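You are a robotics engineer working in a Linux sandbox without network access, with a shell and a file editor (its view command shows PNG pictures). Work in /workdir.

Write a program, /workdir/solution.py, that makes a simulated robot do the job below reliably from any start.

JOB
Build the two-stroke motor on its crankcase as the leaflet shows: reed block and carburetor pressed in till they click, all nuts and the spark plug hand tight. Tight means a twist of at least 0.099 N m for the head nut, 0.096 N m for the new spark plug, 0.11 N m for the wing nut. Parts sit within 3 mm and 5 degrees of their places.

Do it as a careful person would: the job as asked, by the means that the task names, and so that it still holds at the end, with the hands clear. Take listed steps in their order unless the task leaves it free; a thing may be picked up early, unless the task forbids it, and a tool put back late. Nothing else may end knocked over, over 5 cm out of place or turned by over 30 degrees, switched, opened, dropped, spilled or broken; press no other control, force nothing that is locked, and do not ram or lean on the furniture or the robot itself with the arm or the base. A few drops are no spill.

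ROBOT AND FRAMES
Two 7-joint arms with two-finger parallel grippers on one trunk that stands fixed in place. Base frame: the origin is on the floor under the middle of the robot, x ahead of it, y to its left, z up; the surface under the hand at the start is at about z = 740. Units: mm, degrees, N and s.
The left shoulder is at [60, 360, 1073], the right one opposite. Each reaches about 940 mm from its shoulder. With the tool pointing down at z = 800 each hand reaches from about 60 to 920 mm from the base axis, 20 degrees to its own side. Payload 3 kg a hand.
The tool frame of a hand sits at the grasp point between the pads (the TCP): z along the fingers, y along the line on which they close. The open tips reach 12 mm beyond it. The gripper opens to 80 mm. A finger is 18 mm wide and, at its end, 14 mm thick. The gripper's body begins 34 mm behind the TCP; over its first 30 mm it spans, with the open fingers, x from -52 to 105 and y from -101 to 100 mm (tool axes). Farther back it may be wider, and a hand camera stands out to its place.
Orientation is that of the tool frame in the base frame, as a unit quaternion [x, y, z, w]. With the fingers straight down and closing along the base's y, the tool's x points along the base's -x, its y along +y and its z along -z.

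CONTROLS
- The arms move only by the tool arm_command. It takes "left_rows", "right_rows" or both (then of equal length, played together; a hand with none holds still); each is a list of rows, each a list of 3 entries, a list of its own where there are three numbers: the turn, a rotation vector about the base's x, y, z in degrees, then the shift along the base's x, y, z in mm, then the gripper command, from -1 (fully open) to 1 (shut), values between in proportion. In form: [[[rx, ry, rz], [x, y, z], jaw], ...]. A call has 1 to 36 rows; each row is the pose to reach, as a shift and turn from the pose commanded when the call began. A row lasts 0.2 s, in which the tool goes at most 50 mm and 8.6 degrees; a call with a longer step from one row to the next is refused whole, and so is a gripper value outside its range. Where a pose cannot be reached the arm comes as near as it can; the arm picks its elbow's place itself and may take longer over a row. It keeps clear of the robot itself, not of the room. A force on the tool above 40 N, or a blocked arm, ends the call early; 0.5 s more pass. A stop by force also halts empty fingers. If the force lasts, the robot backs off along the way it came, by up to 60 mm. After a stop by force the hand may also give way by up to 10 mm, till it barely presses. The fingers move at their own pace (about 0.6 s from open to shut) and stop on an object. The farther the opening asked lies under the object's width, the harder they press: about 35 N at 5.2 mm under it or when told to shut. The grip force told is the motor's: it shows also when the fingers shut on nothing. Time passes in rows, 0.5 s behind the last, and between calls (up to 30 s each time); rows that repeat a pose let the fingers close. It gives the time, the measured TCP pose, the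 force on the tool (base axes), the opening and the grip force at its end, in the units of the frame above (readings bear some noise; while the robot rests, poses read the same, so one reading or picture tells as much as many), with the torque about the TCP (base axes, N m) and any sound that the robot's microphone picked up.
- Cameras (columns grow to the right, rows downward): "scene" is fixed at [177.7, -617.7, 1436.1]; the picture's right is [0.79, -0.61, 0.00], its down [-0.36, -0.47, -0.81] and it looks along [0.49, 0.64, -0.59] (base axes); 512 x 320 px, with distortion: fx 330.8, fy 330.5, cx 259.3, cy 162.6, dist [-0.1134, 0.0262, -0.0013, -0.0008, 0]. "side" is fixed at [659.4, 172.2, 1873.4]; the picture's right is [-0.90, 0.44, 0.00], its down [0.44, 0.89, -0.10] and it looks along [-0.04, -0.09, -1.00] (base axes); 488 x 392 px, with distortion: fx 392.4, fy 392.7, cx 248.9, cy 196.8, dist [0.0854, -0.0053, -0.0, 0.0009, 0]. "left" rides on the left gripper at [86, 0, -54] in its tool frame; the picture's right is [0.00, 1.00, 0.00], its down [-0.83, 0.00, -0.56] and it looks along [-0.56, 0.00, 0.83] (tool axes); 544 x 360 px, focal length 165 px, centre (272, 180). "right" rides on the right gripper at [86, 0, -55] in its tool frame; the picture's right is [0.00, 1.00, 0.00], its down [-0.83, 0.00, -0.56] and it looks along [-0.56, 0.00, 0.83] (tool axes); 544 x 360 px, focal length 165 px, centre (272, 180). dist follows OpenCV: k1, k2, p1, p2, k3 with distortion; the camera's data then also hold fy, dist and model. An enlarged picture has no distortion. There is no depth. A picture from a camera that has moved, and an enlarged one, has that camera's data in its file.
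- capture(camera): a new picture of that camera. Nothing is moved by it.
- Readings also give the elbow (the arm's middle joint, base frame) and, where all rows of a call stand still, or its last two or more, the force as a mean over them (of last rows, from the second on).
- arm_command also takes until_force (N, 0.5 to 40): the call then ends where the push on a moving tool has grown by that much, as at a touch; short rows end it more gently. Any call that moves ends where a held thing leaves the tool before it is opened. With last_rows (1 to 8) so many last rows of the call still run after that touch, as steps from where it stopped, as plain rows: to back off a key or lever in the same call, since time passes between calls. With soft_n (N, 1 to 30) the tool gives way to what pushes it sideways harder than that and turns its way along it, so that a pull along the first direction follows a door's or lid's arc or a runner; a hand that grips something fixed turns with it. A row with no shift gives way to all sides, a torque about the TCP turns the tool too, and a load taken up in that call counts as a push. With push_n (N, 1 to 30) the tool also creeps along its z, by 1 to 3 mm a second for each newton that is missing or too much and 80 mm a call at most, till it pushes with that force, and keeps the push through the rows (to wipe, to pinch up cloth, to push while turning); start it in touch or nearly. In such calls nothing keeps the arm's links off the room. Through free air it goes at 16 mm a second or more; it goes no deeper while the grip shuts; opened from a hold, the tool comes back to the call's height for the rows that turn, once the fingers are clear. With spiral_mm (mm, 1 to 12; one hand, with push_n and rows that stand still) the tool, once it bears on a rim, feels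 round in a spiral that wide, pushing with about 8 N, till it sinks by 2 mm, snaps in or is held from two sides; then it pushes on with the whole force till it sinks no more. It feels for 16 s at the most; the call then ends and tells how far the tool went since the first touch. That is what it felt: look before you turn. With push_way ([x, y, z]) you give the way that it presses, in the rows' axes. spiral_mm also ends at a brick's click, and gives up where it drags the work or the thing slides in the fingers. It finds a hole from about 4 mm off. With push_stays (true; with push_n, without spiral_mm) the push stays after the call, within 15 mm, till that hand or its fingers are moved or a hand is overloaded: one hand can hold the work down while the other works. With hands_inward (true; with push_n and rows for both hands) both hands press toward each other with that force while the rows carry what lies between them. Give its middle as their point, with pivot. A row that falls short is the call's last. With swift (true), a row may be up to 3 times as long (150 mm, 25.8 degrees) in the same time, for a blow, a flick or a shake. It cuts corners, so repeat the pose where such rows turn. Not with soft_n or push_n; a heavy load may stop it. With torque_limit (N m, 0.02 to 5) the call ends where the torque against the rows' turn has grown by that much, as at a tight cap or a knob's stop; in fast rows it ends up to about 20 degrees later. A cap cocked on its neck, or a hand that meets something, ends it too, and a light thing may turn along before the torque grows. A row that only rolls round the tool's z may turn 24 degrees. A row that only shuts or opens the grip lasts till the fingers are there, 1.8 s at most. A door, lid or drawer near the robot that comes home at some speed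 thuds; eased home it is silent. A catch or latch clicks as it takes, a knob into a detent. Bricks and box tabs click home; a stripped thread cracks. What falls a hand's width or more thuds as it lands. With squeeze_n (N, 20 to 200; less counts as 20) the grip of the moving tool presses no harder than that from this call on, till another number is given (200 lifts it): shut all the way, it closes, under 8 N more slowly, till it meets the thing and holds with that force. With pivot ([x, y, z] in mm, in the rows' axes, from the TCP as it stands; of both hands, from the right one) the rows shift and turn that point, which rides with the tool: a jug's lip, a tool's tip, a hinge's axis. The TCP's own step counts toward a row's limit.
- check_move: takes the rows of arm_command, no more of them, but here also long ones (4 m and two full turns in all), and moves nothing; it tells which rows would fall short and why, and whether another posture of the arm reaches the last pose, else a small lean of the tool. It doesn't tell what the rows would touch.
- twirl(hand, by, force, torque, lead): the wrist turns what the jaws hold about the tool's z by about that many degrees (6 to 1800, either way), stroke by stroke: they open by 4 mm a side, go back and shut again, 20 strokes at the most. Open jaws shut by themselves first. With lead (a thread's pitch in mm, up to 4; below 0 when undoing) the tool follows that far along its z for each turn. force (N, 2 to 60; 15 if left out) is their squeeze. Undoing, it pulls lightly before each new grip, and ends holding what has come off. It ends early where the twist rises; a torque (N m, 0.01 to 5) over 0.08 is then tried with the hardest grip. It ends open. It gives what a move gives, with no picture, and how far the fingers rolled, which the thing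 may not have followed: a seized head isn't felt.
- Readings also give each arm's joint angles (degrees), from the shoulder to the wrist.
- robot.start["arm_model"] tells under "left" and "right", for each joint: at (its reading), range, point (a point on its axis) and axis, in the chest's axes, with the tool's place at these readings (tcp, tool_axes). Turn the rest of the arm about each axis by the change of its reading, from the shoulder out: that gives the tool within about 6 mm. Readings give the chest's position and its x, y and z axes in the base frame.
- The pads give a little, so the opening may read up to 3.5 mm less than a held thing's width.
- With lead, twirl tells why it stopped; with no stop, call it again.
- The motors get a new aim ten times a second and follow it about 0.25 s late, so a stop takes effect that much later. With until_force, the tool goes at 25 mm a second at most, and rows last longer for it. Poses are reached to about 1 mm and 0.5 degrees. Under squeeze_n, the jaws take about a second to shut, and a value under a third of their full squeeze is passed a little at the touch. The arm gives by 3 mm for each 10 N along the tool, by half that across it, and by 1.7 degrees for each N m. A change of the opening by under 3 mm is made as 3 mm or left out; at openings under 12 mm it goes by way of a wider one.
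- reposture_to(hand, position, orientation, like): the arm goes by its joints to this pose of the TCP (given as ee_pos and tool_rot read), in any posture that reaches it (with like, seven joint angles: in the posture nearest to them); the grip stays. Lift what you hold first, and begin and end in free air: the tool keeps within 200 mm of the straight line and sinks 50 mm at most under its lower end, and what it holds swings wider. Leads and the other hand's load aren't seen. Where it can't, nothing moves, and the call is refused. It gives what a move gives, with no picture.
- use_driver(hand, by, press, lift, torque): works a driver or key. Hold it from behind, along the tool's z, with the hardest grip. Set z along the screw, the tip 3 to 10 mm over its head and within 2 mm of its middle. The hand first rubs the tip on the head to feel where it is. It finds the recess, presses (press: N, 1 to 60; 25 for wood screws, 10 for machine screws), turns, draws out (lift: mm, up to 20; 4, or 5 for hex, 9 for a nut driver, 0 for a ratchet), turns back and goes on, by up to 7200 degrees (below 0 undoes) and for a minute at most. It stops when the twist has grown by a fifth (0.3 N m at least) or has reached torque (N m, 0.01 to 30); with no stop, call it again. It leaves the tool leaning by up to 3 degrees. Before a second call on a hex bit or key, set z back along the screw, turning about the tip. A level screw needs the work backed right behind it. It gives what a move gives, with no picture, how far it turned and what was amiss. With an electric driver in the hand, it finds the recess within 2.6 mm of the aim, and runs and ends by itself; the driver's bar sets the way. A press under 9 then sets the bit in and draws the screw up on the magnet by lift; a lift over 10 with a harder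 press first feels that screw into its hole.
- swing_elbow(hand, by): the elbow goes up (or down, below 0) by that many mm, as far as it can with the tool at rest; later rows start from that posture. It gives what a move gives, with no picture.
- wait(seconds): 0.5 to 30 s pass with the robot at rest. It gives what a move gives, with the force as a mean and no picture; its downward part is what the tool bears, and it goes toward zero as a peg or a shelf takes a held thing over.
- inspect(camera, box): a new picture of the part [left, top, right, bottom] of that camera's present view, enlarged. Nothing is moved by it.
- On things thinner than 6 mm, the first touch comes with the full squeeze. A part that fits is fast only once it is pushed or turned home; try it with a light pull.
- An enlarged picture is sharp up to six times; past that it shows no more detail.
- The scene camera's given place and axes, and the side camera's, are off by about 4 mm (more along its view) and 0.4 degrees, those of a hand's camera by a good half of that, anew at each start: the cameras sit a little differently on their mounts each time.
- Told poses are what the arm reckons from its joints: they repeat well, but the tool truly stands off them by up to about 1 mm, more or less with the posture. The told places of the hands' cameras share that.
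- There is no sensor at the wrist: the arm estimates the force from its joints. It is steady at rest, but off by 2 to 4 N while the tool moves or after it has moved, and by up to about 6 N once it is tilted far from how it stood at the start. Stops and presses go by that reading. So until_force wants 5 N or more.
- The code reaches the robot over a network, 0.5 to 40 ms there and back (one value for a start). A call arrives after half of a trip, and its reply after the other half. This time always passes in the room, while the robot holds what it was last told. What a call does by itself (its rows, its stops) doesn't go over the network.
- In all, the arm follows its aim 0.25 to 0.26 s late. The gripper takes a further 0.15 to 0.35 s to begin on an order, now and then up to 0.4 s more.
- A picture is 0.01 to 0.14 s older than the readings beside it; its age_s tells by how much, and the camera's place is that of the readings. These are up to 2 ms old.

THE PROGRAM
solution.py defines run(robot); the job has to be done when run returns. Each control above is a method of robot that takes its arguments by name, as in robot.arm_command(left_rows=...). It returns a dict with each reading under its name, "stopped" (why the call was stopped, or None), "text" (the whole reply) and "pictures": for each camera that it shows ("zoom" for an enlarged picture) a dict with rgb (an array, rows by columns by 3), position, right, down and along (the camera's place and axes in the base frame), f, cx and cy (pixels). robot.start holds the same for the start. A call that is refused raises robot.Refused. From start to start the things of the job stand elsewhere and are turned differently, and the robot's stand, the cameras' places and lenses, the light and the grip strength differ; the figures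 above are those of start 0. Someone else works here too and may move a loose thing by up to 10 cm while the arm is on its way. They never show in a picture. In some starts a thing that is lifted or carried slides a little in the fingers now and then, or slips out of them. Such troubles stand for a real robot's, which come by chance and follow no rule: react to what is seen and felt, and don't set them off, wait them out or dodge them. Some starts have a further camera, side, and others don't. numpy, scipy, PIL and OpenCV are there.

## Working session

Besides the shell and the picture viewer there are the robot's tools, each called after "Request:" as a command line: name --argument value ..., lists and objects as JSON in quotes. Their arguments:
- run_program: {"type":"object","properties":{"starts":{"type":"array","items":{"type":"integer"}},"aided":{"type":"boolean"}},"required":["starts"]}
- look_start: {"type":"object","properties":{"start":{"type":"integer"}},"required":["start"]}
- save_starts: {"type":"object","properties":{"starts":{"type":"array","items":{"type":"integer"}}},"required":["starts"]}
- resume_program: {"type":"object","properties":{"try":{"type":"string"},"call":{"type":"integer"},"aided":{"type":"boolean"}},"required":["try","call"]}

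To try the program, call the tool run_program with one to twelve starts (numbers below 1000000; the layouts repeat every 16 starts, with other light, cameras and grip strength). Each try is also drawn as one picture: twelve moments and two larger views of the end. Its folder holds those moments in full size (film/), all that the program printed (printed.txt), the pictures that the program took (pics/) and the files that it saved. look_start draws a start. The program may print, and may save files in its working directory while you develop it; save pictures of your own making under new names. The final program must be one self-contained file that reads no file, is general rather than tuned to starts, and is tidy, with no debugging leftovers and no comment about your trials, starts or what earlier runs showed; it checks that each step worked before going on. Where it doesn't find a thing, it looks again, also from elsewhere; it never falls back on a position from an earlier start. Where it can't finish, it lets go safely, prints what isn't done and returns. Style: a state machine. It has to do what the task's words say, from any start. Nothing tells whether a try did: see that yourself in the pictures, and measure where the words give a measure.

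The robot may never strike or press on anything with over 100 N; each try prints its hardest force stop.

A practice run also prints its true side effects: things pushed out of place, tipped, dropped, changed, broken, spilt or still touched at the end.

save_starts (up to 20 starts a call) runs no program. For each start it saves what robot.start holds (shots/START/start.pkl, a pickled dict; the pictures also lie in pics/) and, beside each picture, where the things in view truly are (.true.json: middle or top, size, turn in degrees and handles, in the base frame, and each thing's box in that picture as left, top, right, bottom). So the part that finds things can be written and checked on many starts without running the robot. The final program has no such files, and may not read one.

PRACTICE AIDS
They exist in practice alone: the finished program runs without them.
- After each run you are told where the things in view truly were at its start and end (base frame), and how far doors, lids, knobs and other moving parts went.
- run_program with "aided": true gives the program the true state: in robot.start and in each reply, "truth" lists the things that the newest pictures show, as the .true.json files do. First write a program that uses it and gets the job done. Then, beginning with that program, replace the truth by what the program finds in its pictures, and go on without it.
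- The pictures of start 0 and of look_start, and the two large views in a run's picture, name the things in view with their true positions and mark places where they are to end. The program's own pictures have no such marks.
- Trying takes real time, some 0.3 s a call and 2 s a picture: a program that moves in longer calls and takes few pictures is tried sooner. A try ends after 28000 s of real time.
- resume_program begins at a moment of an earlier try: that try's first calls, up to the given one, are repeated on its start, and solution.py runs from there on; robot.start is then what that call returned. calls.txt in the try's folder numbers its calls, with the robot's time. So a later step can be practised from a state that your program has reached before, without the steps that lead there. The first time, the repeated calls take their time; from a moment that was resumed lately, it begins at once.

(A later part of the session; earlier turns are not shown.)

```bash
cd /workdir; ls dev; wc -l dev/p*.py dev/x_dev.py; ls runs | tail -20; cat dev/p6_job.py
```

```text
base0.py
build.py
e0.py
e1.py
ed.py
lay0.pkl
lay1.pkl
lay10.pkl
lay11.pkl
lay12.pkl
lay13.pkl
lay14.pkl
lay15.pkl
lay2.pkl
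lay3.pkl
lay4.pkl
lay5.pkl
lay6.pkl
lay7.pkl
lay8.pkl
lay9.pkl
lg.sh
lg2.sh
lib.py
lib2.py
lib3.py
m1.py
m2.py
m3.py
m4.py
m5.py
m6.py
m7.py
measure.py
mklay.py
mont.py
p1_geo.py
p2_view.py
p3_shapes.py
p3b_parts.py
p4_hand.py
p5_plan.py
p5b_find.py
p6_job.py
pic.py
sv.py
t1.py
t10.py
t11.py
t12.py
t13.py
t14.py
t15.py
t16.py
t2.py
t3.py
t4.py
t5.py
t6.py
t7.py
t8.py
t9.py
x_dev.py
x_survey.py
  189 dev/p1_geo.py
  260 dev/p2_view.py
  120 dev/p3_shapes.py
  105 dev/p3b_parts.py
  174 dev/p4_hand.py
  112 dev/p5_plan.py
   44 dev/p5b_find.py
  494 dev/p6_job.py
   19 dev/pic.py
  118 dev/x_dev.py
 1635 total
024_start0
025_start0
026_start0
027_start0
028_start0
029_start0
030_start0
031_start0
032_start0
033_start0
034_start0
035_start0
036_start1
036_start10
036_start11
036_start13
036_start2
036_start3
036_start5
036_start8


# ---------------------------------------------------------------- the job

HOVER = 75.0
CALIBRATION_POSES = ((0, 0), (0, 75), (30, 0), (0, -75), (0, -150), (35, -160))
SURVEY_SHIFTS = ((0, 0), (-60, 90), (70, -90), (40, 130))
ENGINE_BOX = [(x, y, z) for x, z in ((-50, 0), (135, 0), (-32, 95), (32, 95)) for y in (-38, 38)]
MAX_SETBACKS = 6
WING_TRAVEL, WING_PITCH = 5.0, 0.8
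FORK_GAP, FORK_PLAY = 9.0, 18.0


class Stuck(Exception):
    """The job can't go on."""


def around(shape, pose, border):
    points = apply(pose, shape.edges[:, :3])
    return np.vstack([points + border * way for way in np.vstack([np.eye(3), -np.eye(3)])[[0, 1, 3, 4]]])


class Builder:
    """The state machine: each state is a method that does one stage and returns the state that follows."""

    def __init__(self, robot):
        self.hands = [Hand(robot, side) for side in ("left", "right")]
        self.engine = {}
        self.fixtures = {}
        self.loose, self.fitted = [], []
        self.plan = self.spot = self.views = self.held = None
        self.setbacks = self.surveys = 0

    def run(self):
        state = self.find_crankcase
        while state is not None:
            state = state()

    # What is known

    @property
    def step(self):
        return STEPS[len(self.fitted)]

    def bench(self, hand):
        return self.engine[hand][2, 3] - DECK_HEIGHT

    def built(self, hand):
        """The solids of the parts that are on the motor."""
        return [solid for thing in self.fitted for solid in thing.kind.shape.placed(self.engine[hand] @ thing.pose)]

    def terrain(self, hand, without=None):
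        solids = CRANKCASE.placed(self.engine[hand]) + self.built(hand)
        solids += [solid for shape, pose in self.fixtures.items() for solid in shape.placed(pose)]
        solids += [solid for thing in self.loose if thing is not without for solid in thing.solids]
        return Terrain(solids, min(map(self.bench, self.hands)) - 0.5)

    def seat(self, hand):
        """Where the present step's part belongs."""
        _, place, guide = self.step
        seat = frame(place)
        for thing in self.fitted:
            if thing.kind is guide:
                seat[:2, 3] = thing.pose[:2, 3]
        return self.engine[hand] @ seat

    def setback(self, why):
        self.setbacks += 1
        print(f"{self.step[0].name}: {why}")
        if self.setbacks > MAX_SETBACKS:
            raise Stuck(why)

    # Getting about

    def travel(self, hand, goal, load=None):
        """Goes up, across and down to the goal, or as near above it as is safe."""
        for other in self.hands:
            rest = other.leaning(other.shoulder + (330, -other.sign * 30, 40), 0, 0)
            if other is not hand and norm((other.pose - rest)[:3, 3]) > 20:
                self.cross(other, rest)
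        return self.cross(hand, goal, load)

    def cross(self, hand, goal, load=None):
        terrain, start = self.terrain(hand, self.plan.thing if load is not None else None), hand.pose

        def room(pose):
            below = math.inf if load is None else terrain.headroom(apply(pose, load))[-1]
            return min(below, headroom(hand, pose, FULL_GAP, terrain)[-1])

        def lifted(pose, height):
            pose = shifted(pose, (height - pose[2, 3]) * UP)
            while hand.spare_reach(pose) < 4:
                pose = shifted(pose, 3 * hand.inward(pose[:3, 3], UP))
            return pose

        goal = shifted(goal, max(0.0, 3 - room(goal)) * UP)
        height = max(start[2, 3], goal[2, 3])
        level = hand.route(lifted(start, height), lifted(goal, height), 40)
        height += max(0.0, 15 - min(map(room, level)))
        return hand.move(lifted(start, height), lifted(goal, height), goal)

    def motor(self):
        """The crankcase and what is on it as one shape."""
        edges = [moved_edges(thing.kind.shape.edges, thing.pose) for thing in self.fitted if thing.kind.finish != "screw"]
        return Shape([CRANKCASE.edges, *edges],
                     CRANKCASE.solids + [solid for thing in self.fitted for solid in thing.solids], 360, 2.0, 0.1)

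    def register(self, hand, views):
        """Brings the hand's idea of the crankcase's place up to date."""
        spread = np.array([0.1, 0.1, 0.05, 0.01, 0.01, 0.05])
        self.engine[hand] = fit(views, self.motor(), self.engine[hand], spread, (4, 3, 2, 1.5))

    # The states

    def find_crankcase(self):
        area = ((560, -360), (920, 360))
        bench = 740.0
        clear, pose = max((seen for hand in self.hands
                           for seen in sightings(hand.first_view, CRANKCASE, area, bench + DECK_HEIGHT, 2, -90, 120)),
                          key=lambda seen: seen[0])
        self.engine = {hand: pose for hand in self.hands}
        area = (pose[:2, 3] + (80, -120), pose[:2, 3] + (320, 360))
        self.fixtures[LEAFLET] = max((seen for hand in self.hands
                                      for seen in sightings(hand.first_view, LEAFLET, area, bench, 2, -90, 50)),
                                     key=lambda seen: seen[0])[1]
        return self.calibrate_cameras

    def calibrate_cameras(self):
        for hand in self.hands:
            poses, views = [], []
            for lean, roll in CALIBRATION_POSES:
                pose = hand.leaning(apply(self.engine[hand], (30, 0, 30)), lean, roll) @ frame((0, 0, -125))
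                while hand.spare_reach(pose) < 15:
                    pose = shifted(pose, 10 * hand.inward(pose[:3, 3], UP))
                self.travel(hand, pose)
                poses.append(hand.pose)
                views.append(hand.look(apply(self.engine[hand], ENGINE_BOX)))
            hand.settle_mount(poses, views)
            _, pose = peaks(views[0], CRANKCASE, self.engine[hand], 14, 2, 12)[0]
            hand.correction, self.engine[hand] = calibrate(views, CRANKCASE, pose)
        return self.survey

    def survey(self):
        wanted = [kind for kind, _, _ in STEPS[len(self.fitted):]]
        shift = SURVEY_SHIFTS[self.surveys % len(SURVEY_SHIFTS)]
        self.surveys += 1
        seen, supports = [], {shape: [] for shape in (BOARD, RACK) if shape not in self.fixtures}
        for hand in self.hands[::-1]:
            hand.asked_gap = FULL_GAP
            middle = self.engine[hand][:3, 3] + (5, hand.sign * 250, -DECK_HEIGHT)
            eye = middle + (shift[0] - 90, hand.sign * shift[1], 380)
            pose = frame(pitch=187)
            self.travel(hand, shifted(pose, eye - (pose @ hand.mount)[:3, 3]))
            view = hand.look(middle + [(x, y, 0) for x in (-235, 210) for y in (-235, 235)], 4)
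            area = (middle[:2] - 240, middle[:2] + 240)
            for shape in supports:
                supports[shape] += sightings(view, shape, area, middle[2], 3)
            for kind in dict.fromkeys(wanted):
                found = sightings(view, kind.shape, area, middle[2] + kind.rest, wanted.count(kind) + 5)
                seen += [(clear, Thing(kind, pose)) for clear, pose in found if clear > kind.clear and has_tint(view, kind, pose)]
        for shape, found in supports.items():
            clear, pose = max(found, key=lambda one: one[0])
            if clear > 0.5:
                self.fixtures[shape] = pose
        self.loose = sort_out(seen, wanted, CRANKCASE.placed(self.engine[self.hands[0]]) + LEAFLET.placed(self.fixtures[LEAFLET]))
        return self.choose

    def choose(self):
        if len(self.fitted) == len(STEPS):
            return self.finish
        kind = self.step[0]
        things = [thing for thing in self.loose if thing.kind is kind]
        if not things:
            self.setback("not found")
            return self.survey
        terrains = {thing: self.terrain(self.hands[0], thing) for thing in things}
        rise = kind.entry if kind.finish == "screw" else 0.0
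        period = kind.shape.period if kind.shape.period > 60 else 15
        self.spot = None
        plans = [plan for hand in self.hands for thing, terrain in terrains.items()
                 for plan in plans_for(hand, thing, terrain, shifted(self.seat(hand), rise * UP), terrain, kind.release, period)]
        if not plans:
            self.spot = self.free_spot(kind)
            plans = [plan for hand in self.hands for thing, terrain in terrains.items()
                     for plan in plans_for(hand, thing, terrain, self.spot, terrain, (0, 0), 15)]
        if not plans:
            raise Stuck("out of reach")
        self.plan = min(plans, key=lambda plan: plan.cost)
        return self.approach

    def free_spot(self, kind):
        """A bare place on the bench that both hands reach easily."""
        hand = self.hands[0]
        terrain, engine = self.terrain(hand), self.engine[hand]
        patch = square(8, kind.shape.radius + 35) + (self.bench(hand) + 1) * UP
        spots = [np.array([engine[0, 3] - back, y, 0]) for back in range(110, 201, 15) for y in range(-400, 401, 20)]
        spots = [spot for spot in spots if terrain.headroom(spot + patch)[-1] > 0]
        if not spots:
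            raise Stuck("no room to set it down")
        spot = min(spots, key=lambda spot: max(norm((spot - hand.shoulder)[:2]) for hand in self.hands))
        return frame(spot + (self.bench(hand) - kind.shape.hull[:, 2].min()) * UP, yaw_of(engine))

    def approach(self):
        plan = self.plan
        hand, thing, shape = plan.hand, plan.thing, plan.thing.kind.shape
        hand.asked_gap = FULL_GAP
        self.travel(hand, shifted(plan.grasp, HOVER * UP))
        view = hand.look(around(shape, thing.pose, 10))
        _, pose = peaks(view, shape, thing.pose, 10, 0.6 * shape.step, 24)[0]
        pose = fit([view], shape, pose, lying(shape, 3, 0.05, 8))
        if (clarity(view, shape, pose) or 0) < 0.8 * thing.kind.clear:
            self.setback("not where it was")
            return self.survey
        thing.pose = pose
        return self.grip

    def grip(self):
        plan = self.plan
        hand, thing, shape = plan.hand, plan.thing, plan.thing.kind.shape
        hand.set_gap(plan.grip.open_gap)
        stop = hand.move(shifted(plan.grasp, 35 * UP), pace=20) or hand.move(plan.grasp, pace=4, until_force=10)
        if stop:
            hand.move(shifted(hand.pose, HOVER * UP), pace=20)
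            self.setback("the fingers met something: " + stop)
            return self.survey
        for tries_left in (1, 0):
            view = hand.look(around(shape, thing.pose, 4))
            thing.pose, clear = track(view, shape, [thing.pose], square(0.4 * shape.step, 3), 0.4 * shape.step,
                                      lying(shape, 3, 2, 3), np.eye(4))
            off = (plan.grasp - view.tool)[:3, 3] * (1, 1, 0)
            if norm(off) < 0.9 or not tries_left:
                break
            hand.move(shifted(hand.aim, off), until_force=8)
        self.held = inverse(view.tool) @ thing.pose
        note("before", self.held[:3, 3], "plan", inverse(plan.hold)[:3, 3])
        hand.set_gap(0, squeeze_n=plan.grip.squeeze)
        if not -plan.grip.give < hand.gap - plan.grip.width < 2 + 0.4 * abs(plan.rock):
            hand.set_gap(plan.grip.open_gap)
            hand.move(shifted(hand.pose, HOVER * UP), pace=20)
            self.held = None
            self.setback("the grip missed it")
            return self.survey
        self.held[1, 3] = (frame(roll=-plan.rock) @ inverse(plan.hold))[1, 3]
        hand.move(shifted(hand.pose, 25 * UP), pace=6)
        if self.holding():
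            self.study_hold()
        return self.carry

    def holding(self):
        return self.plan.hand.gap > self.plan.grip.width - self.plan.grip.give

    def study_hold(self):
        """Looks where the part now lies in the fingers; tells how clearly it was seen."""
        plan = self.plan
        shape = plan.grip.held_shape or plan.thing.kind.shape
        view = plan.hand.look(around(shape, plan.hand.pose @ self.held, 5))
        step, small = 0.5 * shape.step, shape.radius < 10
        turn = min(6.0, math.degrees(2.5 * step / shape.radius))
        poses = [view.tool @ frame(pitch=turn * pitch, roll=turn * roll) @ self.held
                 for pitch in (0, -1, 1, -2, 2, -3, 3) for roll in (0, -1, 1)]
        shifts = grid(step, (0, 0) if small else (-4, 4), (-2.5, 2.5), (-3, 12))
        spread = np.array([0.1 if small else 1.0, 1, 3, 2, 2, 1.5 if shape.period else 0.01])
        pose, clear = track(view, shape, poses, shifts, step, spread, view.tool)
        held = inverse(view.tool) @ pose
        note("held", held[:3, 3], "slid", (held - self.held)[:3, 3], turn_between(self.held, held), clear)
        self.held = held
        return clear

    def target(self, height):
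        """The tool's pose that holds the part so high over where it is to go."""
        plan = self.plan
        seat = self.seat(plan.hand) if self.spot is None else self.spot
        wanted = seat @ frame(height * UP, plan.yaw)
        if plan.thing.kind.shape.period <= 60:
            wanted = frame(wanted[:3, 3], yaw_of(wanted @ plan.hold @ self.held))
        return wanted @ inverse(self.held)

    def carry(self):
        plan = self.plan
        hand, kind = plan.hand, plan.thing.kind
        entry = kind.entry if self.spot is None else 0.0
        if self.holding():
            self.travel(hand, self.target(entry + 35), apply(self.held, kind.shape.hull))
        if not self.holding():
            return self.lost
        self.study_hold()
        return self.insert if self.spot is None else self.set_down

    def lost(self):
        hand = self.plan.hand
        self.held = None
        hand.set_gap(FULL_GAP)
        self.setback("it slipped out")
        return self.survey

    def set_down(self):
        plan = self.plan
        hand = plan.hand
        hand.move(self.target(8), pace=15)
        hand.move(self.target(-2), pace=1, until_force=6)
        plan.thing.pose = hand.pose @ self.held
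        plan.thing.pose = frame((*plan.thing.pose[:2, 3], self.spot[2, 3]), yaw_of(plan.thing.pose))
        hand.set_gap(plan.grip.open_gap)
        self.held = None
        hand.move(shifted(hand.pose, 40 * UP), pace=15)
        return self.choose

    def engine_view(self, hand):
        top = self.seat(hand)[:3, 3] + self.step[0].entry * UP
        view = hand.look(top + grid(45, (-45, 45), (-45, 45), (0, 0)) - 12 * UP)
        if self.held is not None:
            view.blockers += self.plan.thing.kind.shape.placed(view.tool @ self.held, 1.5)
        return view

    def height(self):
        """How far the held part is above its seat."""
        return (self.plan.hand.pose @ self.held - self.seat(self.plan.hand))[2, 3]

    def lowest(self):
        """How far down toward its seat the hand may take the part."""
        plan = self.plan
        room = headroom(plan.hand, self.target(0), plan.grip.open_gap, self.terrain(plan.hand, plan.thing))
        return max(plan.thing.kind.release[0] + (inverse(plan.hold) - self.held)[2, 3] * bool(plan.thing.kind.release[0]), -room[0] + 1, 0)

    def insert(self):
        plan = self.plan
        hand, kind = plan.hand, plan.thing.kind
        self.register(hand, [self.engine_view(hand)])
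        hand.move(self.target(kind.entry + 8), pace=12)
        if not self.holding():
            return self.lost
        self.study_hold()
        hand.move(self.target(kind.entry + 3), pace=3)
        plan.release = self.lowest()
        bottom = plan.release if plan.release else -2.0
        entered = max(kind.entry - 6, bottom)
        stop = hand.move(self.target(entered), pace=0.8, until_force=6)
        note("first down to", self.height(), stop is not None)
        if stop and self.height() > kind.entry - 1.8:
            hand.command([np.zeros(6)] * 2, push_n=9, spiral_mm=4, push_way=(-UP).tolist())
            note("spiral to", self.height(), (hand.pose - self.target(0))[:2, 3])
            if self.height() > kind.entry - 1.8:
                raise Stuck("sticks")
        if kind.finish == "screw":
            return self.screw if kind is not SPARK_PLUG else self.regrip
        if self.height() > bottom + 1:
            hand.move(shifted(hand.aim, (bottom - self.height()) * UP), pace=2, until_force=10)
        note("down to", self.height(), "of", plan.release)
        if kind.finish == "press":
            return self.press
        if self.height() > plan.release + 2:
            raise Stuck("sticks")
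        return self.run_down if kind.finish == "spin" else self.release

    def wing_nut(self, height, yaw=None):
        """The wing nut's pose on its stud."""
        hand = self.plan.hand
        pose = frame(self.seat(hand)[:3, 3] + height * UP, yaw or 0.0)
        view = hand.look(around(WING_NUT, pose, 5))
        _, pose = peaks(view, WING_NUT, pose, 1, 0.5, 180 if yaw is None else 40)[0]
        pose = fit([view], WING_NUT, pose, np.array([0.5, 0.5, 0.3, 0.01, 0.01, 10]), (4, 3, 2))
        note("wing nut", (pose - self.seat(hand))[:3, 3], yaw_of(pose), clarity(view, WING_NUT, pose))
        return pose

    def stroke(self, place, yaw, least):
        """The last pose of a clockwise stroke at this place, and the turn that leads there from the yaw or its opposite."""
        hand = self.plan.hand
        last = turned(hand.leaning(place, 0, sum(hand.roll_range) / 2), -100)
        return last, (yaw - yaw_of(last) - least) % 180 + least

    def run_down(self):
        """Runs the wing nut down in the loose fork of the fingers: a firm grip would lever the carburetor out."""
        hand = self.plan.hand
        yaw = yaw_of(hand.pose @ self.held)
        hand.set_gap(self.plan.grip.open_gap)
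        self.held, height = None, WING_TRAVEL
        yaw = yaw_of(self.wing_nut(height, yaw))
        hand.move(shifted(hand.aim, 18 * UP))
        hand.set_gap(FORK_GAP, squeeze_n=200)
        while height > 0.65:
            last, turn = self.stroke(self.seat(hand)[:3, 3] + (height + 11 + TIP) * UP, yaw, FORK_PLAY + 10)
            hand.move(shifted(turned(last, turn), 11 * UP))
            stop = hand.move(turned(last, turn), pace=3, until_force=6) or hand.move(last)
            hand.move(shifted(hand.aim, 12 * UP), pace=6)
            if stop:
                raise Stuck(stop)
            yaw, height = yaw_of(last) + FORK_PLAY, height - WING_PITCH * (turn - FORK_PLAY) / 360
        self.yaw = yaw
        return self.tighten

    def tighten(self):
        """Tightens the wing nut in short strokes, each from a well-centred grip."""
        hand, yaw = self.plan.hand, self.yaw
        hand.set_gap(42)
        for _ in range(30):
            last, turn = self.stroke(self.seat(hand)[:3, 3] + (6 + TIP) * UP, yaw + 90, 45)
            hand.move(shifted(turned(last, turn), max(0.0, hand.pose[2, 3] - last[2, 3]) * UP), turned(last, turn), pace=4)
            for tries_left in range(4, -1, -1):
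                nut = self.wing_nut(0.3, yaw)
                off, yaw = (inverse(hand.pose) @ nut)[:2, 3], yaw_of(nut)
                askew = wrapped(yaw + 90 - yaw_of(hand.pose), 180)
                if (abs(off[1]) < 0.35 and abs(off[0]) < 0.9 and abs(askew) < 4) or not tries_left:
                    break
                hand.move(turned(shifted(hand.aim, 0.7 * hand.pose[:3, :2] @ off), askew))
            note("off", off, askew, tries_left)
            stop = hand.send("twirl", hand=hand.side, by=55, force=15, torque=0.16, lead=WING_PITCH)
            yaw = yaw_of(hand.pose) + 90
            hand.set_gap(42)
            if "torque" in str(stop):
                return self.press_stack
        raise Stuck("the wing nut doesn't come tight")

    def press_stack(self):
        hand = self.plan.hand
        hand.set_gap(38)
        top = frame(self.seat(hand)[:3, 3] + TIP * UP)
        top[:3, :3] = hand.pose[:3, :3]
        hand.move(shifted(top, 3 * UP), pace=4)
        hand.push_down(25)
        return self.release

    def regrip(self):
        plan = self.plan
        hand, kind, height = plan.hand, plan.thing.kind, self.height()
        hand.set_gap(plan.grip.open_gap)
        self.held = None
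        hand.move(shifted(hand.aim, 45 * UP), pace=10)
        top = shifted(self.seat(hand), height * UP)
        plan.hand = hand = max(self.hands, key=lambda hand: hand.spare_reach(top @ hold_for(14, 0, 0, 0)))
        hand.asked_gap = 28
        plan.hold = hold_for(14, 0, 0, 0)
        goal = hand.leaning((shifted(self.seat(hand), height * UP) @ plan.hold)[:3, 3], 0, 0)
        self.travel(hand, shifted(goal, 55 * UP))
        self.register(hand, [self.engine_view(hand)])
        pose = shifted(self.seat(hand), height * UP)
        view = hand.look(around(kind.shape, pose, 8))
        view.blockers += self.motor().placed(self.engine[hand])
        pose, clear = track(view, kind.shape, [turned(pose, yaw) for yaw in (0, 15, 30, 45)], square(0.8, 2), 0.8, np.array([0.1, 0.1, 2, 3, 3, 10]), np.eye(4))
        goal = hand.leaning((shifted(self.seat(hand), height * UP) @ plan.hold)[:3, 3], 0, 0)
        hand.move(goal, pace=4, until_force=8)
        self.held = inverse(hand.pose) @ shifted(self.seat(hand), height * UP)
        return self.screw

    def screw(self):
        hand = self.plan.hand
        for _ in range(8):
            stop = hand.send("twirl", hand=hand.side, by=1800, force=15, torque=0.16, lead=1.0)
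            note("screwed to", self.height())
            if stop:
                break
        if "torque" not in str(stop):
            raise Stuck(stop)
        return self.release

    def press(self):
        hand = self.plan.hand
        hand.push_down(30)
        note("pressed to", self.height())
        return self.release

    def release(self):
        plan = self.plan
        hand = plan.hand
        hand.set_gap(plan.grip.open_gap)
        self.held = None
        rise = max(0.0, plan.thing.kind.entry - plan.release)
        hand.move(shifted(hand.pose, rise * UP), pace=8)
        hand.move(shifted(hand.pose, 35 * UP), pace=20)
        return self.verify

    def verify(self):
        plan = self.plan
        hand, kind = plan.hand, plan.thing.kind
        hand.set_gap(FULL_GAP)
        seat = self.seat(hand) @ frame(yaw=plan.yaw)
        view = hand.look(around(kind.shape, seat, 8))
        view.blockers += CRANKCASE.placed(self.engine[hand]) + self.built(hand)
        poses = [turned(seat, yaw) for yaw in (yaw_steps(kind.shape, 0.5) if kind.finish == "screw" else [0])]
        found, clear = track(view, kind.shape, poses, grid(0.7, (0, 0), (0, 0), (-4, 8)), 0.7, np.array([0.1, 0.1, 3, 0.5, 0.5, 30 if kind.finish == "screw" else 1]), np.eye(4))
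        note("verify", (inverse(seat) @ found)[:3, 3], turn_between(seat, found), clear)
        self.loose.remove(plan.thing)
        self.fitted.append(Thing(kind, inverse(self.engine[hand]) @ seat))
        self.setbacks = 0
        return self.choose

    def finish(self):
        return None


def run(robot):
    try:
        Builder(robot).run()
    except Stuck as why:
        print("Not done:", why)
```

```bash
cd /workdir; cat dev/p4_hand.py; cat dev/x_dev.py; cat dev/build.py
```

```text
# ---------------------------------------------------------------- the arms

FULL_GAP = 80.0
TIP = 12.0
WRIST_BACK, WRIST_ASIDE, FULL_STRETCH = 207.0, 88.0, 719.0
ROW_SHIFT, ROW_TURN, ROWS_PER_CALL = 45.0, 8.0, 36
MAX_ZOOM = 6.0

GRIPPER_BODY = [Solid(20, 102, 8, -95, -34), Solid(16, 16, 0, -83, -44, (-36, 0)), Solid(14, 14, 0, -78, -48, (93, 0)),
                Solid(30, 8, 0, -80, -52, (50, 0)), disc(46, -250, -90)]


def finger_solids(gap):
    return [solid for side in (-1, 1) for solid in (Solid(9, 7, 0, -8, TIP, (0, side * (gap / 2 + 7))),
                                                    Solid(10.5, 13, 0, -34, -8, (0, side * (gap / 2 + 13))))]


def between(start, end, share):
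    return nudged(start, share * pose_error(start, end))


class Hand:
    """One arm with its gripper and camera."""

    def __init__(self, robot, side):
        self.robot, self.side, self.sign = robot, side, 1 if side == "left" else -1
        self.reading = robot.start
        model = robot.start["arm_model"][side]
        chest = np.array(robot.start["chest axes"], float)
        self.shoulder = np.array(robot.start["chest position"], float) + np.array(model["point"][0]) @ chest
        self.roll_range = model["range"][-1]
        self.correction, self.offset = np.eye(4), np.zeros(3)
        self.first_view = View(robot.start["pictures"][side], self.correction)
        self.mount = inverse(self.pose) @ self.first_view.told
        self.asked_gap, self.aim, self.heard = FULL_GAP, self.pose, []

    @property
    def pose(self):
        pose = frame(self.reading[self.side + "_ee_pos"])
        pose[:3, :3] = Rotation.from_quat(self.reading[self.side + "_tool_rot"]).as_matrix()
        return pose

    @property
    def gap(self):
        return float(self.reading[self.side + "_finger_gap"])

    @property
    def force(self):
        return np.array(self.reading[self.side + "_wrist_force"], float)

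    # What the arm can reach

    def inward(self, place, axis):
        """The direction across the tool's axis in which the wrist joint lies."""
        way = self.shoulder - place
        return unit(way - (way @ axis) * axis)

    def wrist(self, pose):
        return pose[:3, 3] - WRIST_BACK * pose[:3, 2] + WRIST_ASIDE * self.inward(pose[:3, 3], pose[:3, 2])

    def spare_reach(self, pose):
        return FULL_STRETCH - norm(self.wrist(pose) - self.shoulder)

    def roll(self, pose):
        """The angle that the last joint takes at this pose."""
        inward = self.inward(pose[:3, 3], pose[:3, 2])
        angle = self.sign * math.degrees(math.atan2(inward @ pose[:3, 1], inward @ pose[:3, 0]))
        middle = sum(self.roll_range) / 2
        return middle + wrapped(angle - middle)

    def spare_roll(self, pose):
        roll = self.roll(pose)
        return min(roll - self.roll_range[0], self.roll_range[1] - roll)

    def posed(self, place, axis, roll):
        axis = unit(np.asarray(axis, float))
        inward, pose = self.inward(place, axis), frame(place)
        pose[:3, :3] = np.column_stack([inward, np.cross(axis, inward), axis])
        return pose @ frame(yaw=-self.sign * roll)

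    def leaning(self, place, lean, roll):
        """The tool at this place with its fingers leaning away from the shoulder by so many degrees."""
        place = np.asarray(place, float)
        return self.posed(place, -UP - math.tan(math.radians(lean)) * self.inward(place, UP), roll)

    def route(self, start, end, count):
        """Poses from start to end along which the last joint stays within its range."""
        shares = np.arange(1, count + 1) / count
        first, last = self.roll(start), self.roll(end)
        if abs(last - first) < 45:
            return [between(start, end, share) for share in shares]
        blends = [(1 - share) * start + share * end for share in shares]
        return [self.posed(blend[:3, 3], blend[:3, 2], first + share * (last - first)) for blend, share in zip(blends, shares)]

    # Moving

    def send(self, control, **arguments):
        self.reading = getattr(self.robot, control)(**arguments)
        self.aim = self.pose
        self.heard += re.findall("snap|pop|thud|crack", "".join(re.findall("heard:.*", self.reading["text"])))
        return self.reading["stopped"]

    def command(self, steps, **options):
        """Plays steps, each a shift and a turn from the present aim; tells why the call stopped, if it did."""
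        jaw = float(np.clip(1 - 2 * self.asked_gap / FULL_GAP, -1, 1))
        rows = [[np.degrees(step[3:]).tolist(), step[:3].tolist(), jaw] for step in steps]
        aim = nudged(self.aim, steps[-1])
        stop = self.send("arm_command", **{self.side + "_rows": rows}, **options)
        if not stop and norm((aim - self.pose)[:3, 3]) < 2.5 and norm(turn_between(aim, self.pose)) < 1.5:
            self.aim = between(aim, self.pose, 0.25)
        return stop

    def move(self, *goals, pace=ROW_SHIFT, **options):
        """Goes through the poses at so many mm a row; tells why it stopped short, if it did."""
        poses, start = [], self.aim
        for goal in goals:
            turn = max(norm(turn_between(start, goal)), abs(self.roll(goal) - self.roll(start)))
            count = max(1, math.ceil(norm(goal[:3, 3] - start[:3, 3]) / pace), math.ceil(turn / ROW_TURN))
            while True:
                leg = self.route(start, goal, count)
                if all(norm(turn_between(a, b)) <= ROW_TURN for a, b in zip([start] + leg, leg)):
                    break
                count += 1
            poses, start = poses + leg, goal
        while poses:
            steps = [pose_error(self.aim, pose) for pose in poses[:ROWS_PER_CALL]]
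            steps = list(itertools.takewhile(lambda step: norm(step[3:]) < 3.0, steps))
            stop = self.command(steps, **options)
            if stop:
                return stop
            poses = poses[len(steps):]
        return None

    def push_down(self, force):
        """Presses straight down until the force is reached. The aim leans inward, as the arm gives outward under load."""
        way = 0.08 * self.inward(self.pose[:3, 3], UP) - UP
        return self.move(shifted(self.aim, (8 + 0.6 * force) * way), pace=0.75, until_force=force)

    def set_gap(self, gap, **options):
        self.asked_gap = gap
        return self.command([np.zeros(6)], **options)

    # Looking

    def settle_mount(self, poses, views):
        """Parts the camera's told place into its mount on the tool and an offset that is the same at all poses."""
        rows = np.vstack([np.hstack([pose[:3, :3], np.eye(3)[:, :2]]) for pose in poses])
        apart = np.concatenate([(view.told - pose)[:3, 3] for pose, view in zip(poses, views)])
        self.mount[:3, 3], self.offset[:2] = np.split(np.linalg.lstsq(rows, apart, rcond=None)[0], [3])
        turns = Rotation.from_matrix([pose[:3, :3].T @ view.told[:3, :3] for pose, view in zip(poses, views)])
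        self.mount[:3, :3] = turns.mean().as_matrix()
        for view in views:
            view.told = view.pose = shifted(view.told, -self.offset)

    def look(self, points, zoom=None):
        """An enlarged picture of the points. At a given zoom it is pieced together from as many as that takes."""
        base = self.first_view
        local = apply(inverse(self.pose @ self.mount @ self.correction), points)
        pixels = np.clip(base.centre + 0.5 + base.focal * local[:, :2] / np.maximum(local[:, 2:], 20), 0, base.size)
        low, high = pixels.min(0), pixels.max(0)
        zoom = zoom or float(np.clip(np.min(base.size / np.maximum(high - low, 1)), 1.1, MAX_ZOOM))
        tile = base.size / zoom
        counts = np.clip(np.ceil((high - low) / tile - 0.15), 1, int(zoom)).astype(int)
        corner = np.clip((low + high - counts * tile) / 2, 0, base.size - counts * tile)
        boxes = [[corner + tile * (column, row) for column in range(counts[0])] for row in range(counts[1])]
        tiles = [[self.robot.inspect(camera=self.side, box=np.r_[box, box + tile].tolist())["pictures"]["zoom"]
                  for box in row] for row in boxes]
        view = View({**tiles[0][0], "rgb": np.vstack([np.hstack([one["rgb"] for one in row]) for row in tiles])},
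                    self.correction, self.offset)
        view.tool = view.told @ inverse(self.mount)
        view.blockers = [solid.placed(view.tool) for solid in finger_solids(self.gap) + GRIPPER_BODY[:1]]
        return view


# ================================================================ dev hooks
import pickle, time, sys, base64, zlib, builtins, traceback
np.set_printoptions(precision=2, suppress=True, linewidth=200)
_log = []
_n = [0]
def log(*a):
    _log.append(f'[{_n[0]}] ' + ' '.join(str(x) for x in a))
    with open('log.txt', 'a') as f: f.write(_log[-1] + '\n')
def note(*a): log('  NOTE', *[round(x, 2) if isinstance(x, float) else x for x in a])
def print(*a):
    log('PRINT', *a); builtins.print(f'[{_n[0]}]', *a)
def desc(p): return f'({p[0,3]:.2f},{p[1,3]:.2f},{p[2,3]:.2f}) y{yaw_of(p):.1f} t{tilt_of(p):.1f}'
class Proxy:
    def __init__(s, r): s.r = r; s.start = r.start; s.truth = None
    def __getattr__(s, name):
        def call(**kw):
            r = getattr(s.r, name)(**kw); _n[0] += 1
            if r.get('truth'): s.truth = r['truth']
            if name != 'inspect':
                side = 'left' if 'left_rows' in kw or kw.get('hand') == 'left' else 'right'
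                opts = {k: v for k, v in kw.items() if not k.endswith('rows') and k != 'hand'}
                extra = [l for l in r['text'].split('\n') if not l.startswith(('left', 'right', 'time', 'chest'))]
                if side + '_ee_pos' in r:
                    log('   ', name[:5], side[0], len(kw.get(side + '_rows', ())), opts or '', r[side + '_ee_pos'], 'F', r[side + '_wrist_force'], 'M', r[side + '_moment'], 'gap', r[side + '_finger_gap'], r[side + '_finger_force'], 't', r['time'], ' '.join(extra)[:400])
            return r
        return call
SHAPES = {k: v for k, v in list(globals().items()) if isinstance(v, Shape)}
KINDS = {k.name: k for k, _, _ in STEPS}
def sname(shape): return next((k for k, v in SHAPES.items() if v is shape), '?')
def keep(v): return dict(rgb=v.rgb.astype(np.uint8), pose=v.pose, f=v.focal, centre=v.centre, blockers=[(s.half, s.corner, s.pose) for s in v.blockers])
_fit = fit
_k = [0]
def show(views, shape, pose, out, who):
    cl = [round(clarity(v, shape, out) or 0, 2) for v in views]
    _k[0] += 1
    log('  fit', _k[0], who, sname(shape), desc(out), 'moved', np.r_[(out - pose)[:3, 3], turn_between(pose, out)], cl)
    v = views[-1]
    if v.size[0] <= 1100:
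        im = np.ascontiguousarray(v.rgb[:, :, ::-1].astype(np.uint8))
        e, _ = v.seen(shape, out)
        for q in v.outline(e)[1]: cv2.circle(im, tuple(np.round(q * 16).astype(int)), 14, (0, 255, 0), -1, cv2.LINE_AA, 4)
        cv2.imwrite(f'f{_k[0]:03d}_{_n[0]}_{who[:6]}.jpg', im)
def fit(views, shape, pose, spread, *a, **kw):
    out = _fit(views, shape, pose, spread, *a, **kw)
    who = sys._getframe(1).f_code.co_name
    if who not in ('sightings', '<listcomp>', 'track', '<genexpr>'): show(views, shape, pose, out, who)
    return out
_track = track
def track(view, shape, poses, *a, **kw):
    out = _track(view, shape, poses, *a, **kw)
    show([view], shape, poses[0], out[0], sys._getframe(1).f_code.co_name)
    return out
QUIET = False
_look = Hand.look
def look(self, *a, **kw):
    v = _look(self, *a, **kw)
    with open('views.pkl', 'ab') as f:
        d = keep(v); d['jpg'] = cv2.imencode('.jpg', d.pop('rgb')[:, :, ::-1], [1, 97, cv2.IMWRITE_JPEG_SAMPLING_FACTOR, cv2.IMWRITE_JPEG_SAMPLING_FACTOR_444])[1].tobytes(); pickle.dump((_n[0], self.side, v.tool, self.gap, d), f)
    return v
Hand.look = look
def dump(b):
    th = lambda L: [(t.kind.name, t.pose) for t in L]
    d = dict(n=_n[0], engine=[b.engine[h] for h in b.hands], fixtures={sname(s): p for s, p in b.fixtures.items()}, loose=th(b.loose), fitted=th(b.fitted), surveys=b.surveys,
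             hands=[(h.correction, h.asked_gap, h.offset, h.mount) for h in b.hands])
    pickle.dump(d, open(f'state_{_n[0]}.pkl', 'wb'))
def restore(robot, d):
    first = pickle.loads(zlib.decompress(base64.b64decode(FIRST)))
    for s in ('left', 'right'): first['pictures'][s]['rgb'] = np.zeros((360, 544, 3), np.uint8)
    now = robot.start; robot.start = first
    b = Builder(robot); _n[0] = d['n']
    now = robot.r.wait(seconds=0.5); _n[0] += 1
    for h, e, c in zip(b.hands, d['engine'], d['hands']): h.reading = now; h.aim = h.pose; h.correction, h.asked_gap, h.offset, h.mount = c; b.engine[h] = e
    b.fixtures = {SHAPES[k]: p for k, p in d['fixtures'].items()}
    b.loose = [Thing(KINDS[k], p) for k, p in d['loose']]; b.fitted = [Thing(KINDS[k], p) for k, p in d['fitted']]; b.surveys = d['surveys']
    return b
def _wrap(name):
    f = getattr(Builder, name)
    def g(self):
        if name == 'choose':
            dump(self)
            if len(self.fitted) >= STOP_AT: return None
        t = time.time()
        log(name.upper(), (self.step[0].name if len(self.fitted) < len(STEPS) else ''), len(self.fitted))
        r = f(self)
        if name == 'choose' and self.plan:
            p = self.plan; log('  plan', p.hand.side, round(p.cost), desc(p.thing.pose), 'hold', desc(p.hold @ frame(pitch=180)), 'rock', p.rock, 'yaw', p.yaw, 'rel', round(p.release, 1), 'spot', self.spot is not None and desc(self.spot))
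        if name in ('verify', 'lost'):
            if name == 'lost':
                for cam in ('scene', self.plan.hand.side): self.hands[0].robot.capture(camera=cam); tr(self, self.plan.thing.kind.name.split()[-1][:5])
            else: tr(self, self.plan.thing.kind.name.split()[-1][:5])
        if name == 'survey': log('  found', len(self.loose), [(t.kind.name, t.pose[:2, 3].round()) for t in self.loose] if len(self.loose) != len(STEPS) - len(self.fitted) else '')
        return r
    g.__name__ = name
    setattr(Builder, name, g)
for _name in STATES.split(): _wrap(_name)
_run = run
def run(robot):
    robot = Proxy(robot); t = time.time()
    try:
        if STATE is None:
            d = {k: v for k, v in robot.start.items() if k not in ('pictures', 'truth')}
            d['pictures'] = {s: {k: v for k, v in robot.start['pictures'][s].items() if k != 'rgb'} for s in ('left', 'right')}
            pickle.dump(d, open('first.pkl', 'wb'))
            _run(robot)
        else:
            open('first.pkl', 'wb').write(zlib.decompress(base64.b64decode(FIRST)))
            b = restore(robot, pickle.loads(zlib.decompress(base64.b64decode(STATE))))
            Builder.__init__ = lambda self, r: self.__dict__.update(b.__dict__)
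            Builder.find_crankcase = EXPERIMENT if 'EXPERIMENT' in globals() else lambda self: self.choose
            _run(robot)
    except Exception:
        print(traceback.format_exc()[-900:])
    log('END', round(time.time() - t))
def tr(self,*names):
    t=self.hands[0].robot.truth or []
    log('TRUTH',*[(x['name'],x['centre'],x['yaw'],x['tilt'],x['foot_top_z']) for x in t if any(n in x['name'] for n in names)])
import sys, glob, base64, zlib, re
# build.py final | dev [stop_at] [state.pkl] [experiment.py]
parts=['p1_geo','p2_view','p3_shapes','p3b_parts','p4_hand','p5_plan','p5b_find','p6_job']
src=''.join(open(f'/workdir/dev/{p}.py').read() for p in parts)
if sys.argv[1]!='final':
    stop=int(sys.argv[2]) if len(sys.argv)>2 else 99
    job=open('/workdir/dev/p6_job.py').read()
    states=sorted(set(re.findall(r'(?:return|else|state =) self\.(\w+)(?=\s*(?:$|if ))',job,re.M))&set(re.findall(r'def (\w+)\(self\)',job))-{'step'})
    src+=f'\nSTOP_AT={stop}\nSTATES={" ".join(states)!r}\n'
    enc=lambda f:base64.b64encode(zlib.compress(open(f,'rb').read())).decode()
    if len(sys.argv)>3:
        src+=f'STATE={enc(sys.argv[3])!r}\nFIRST={enc(sys.argv[3].rsplit("/",1)[0]+"/first.pkl")!r}\n'
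    else: src+='STATE=None\n'
    src+=open('/workdir/dev/x_dev.py').read()
    if len(sys.argv)>4: src+=open(sys.argv[4]).read()
open('/workdir/solution.py','w').write(src); compile(src,'s','exec'); print(len(src.split('\n')),'lines')
```

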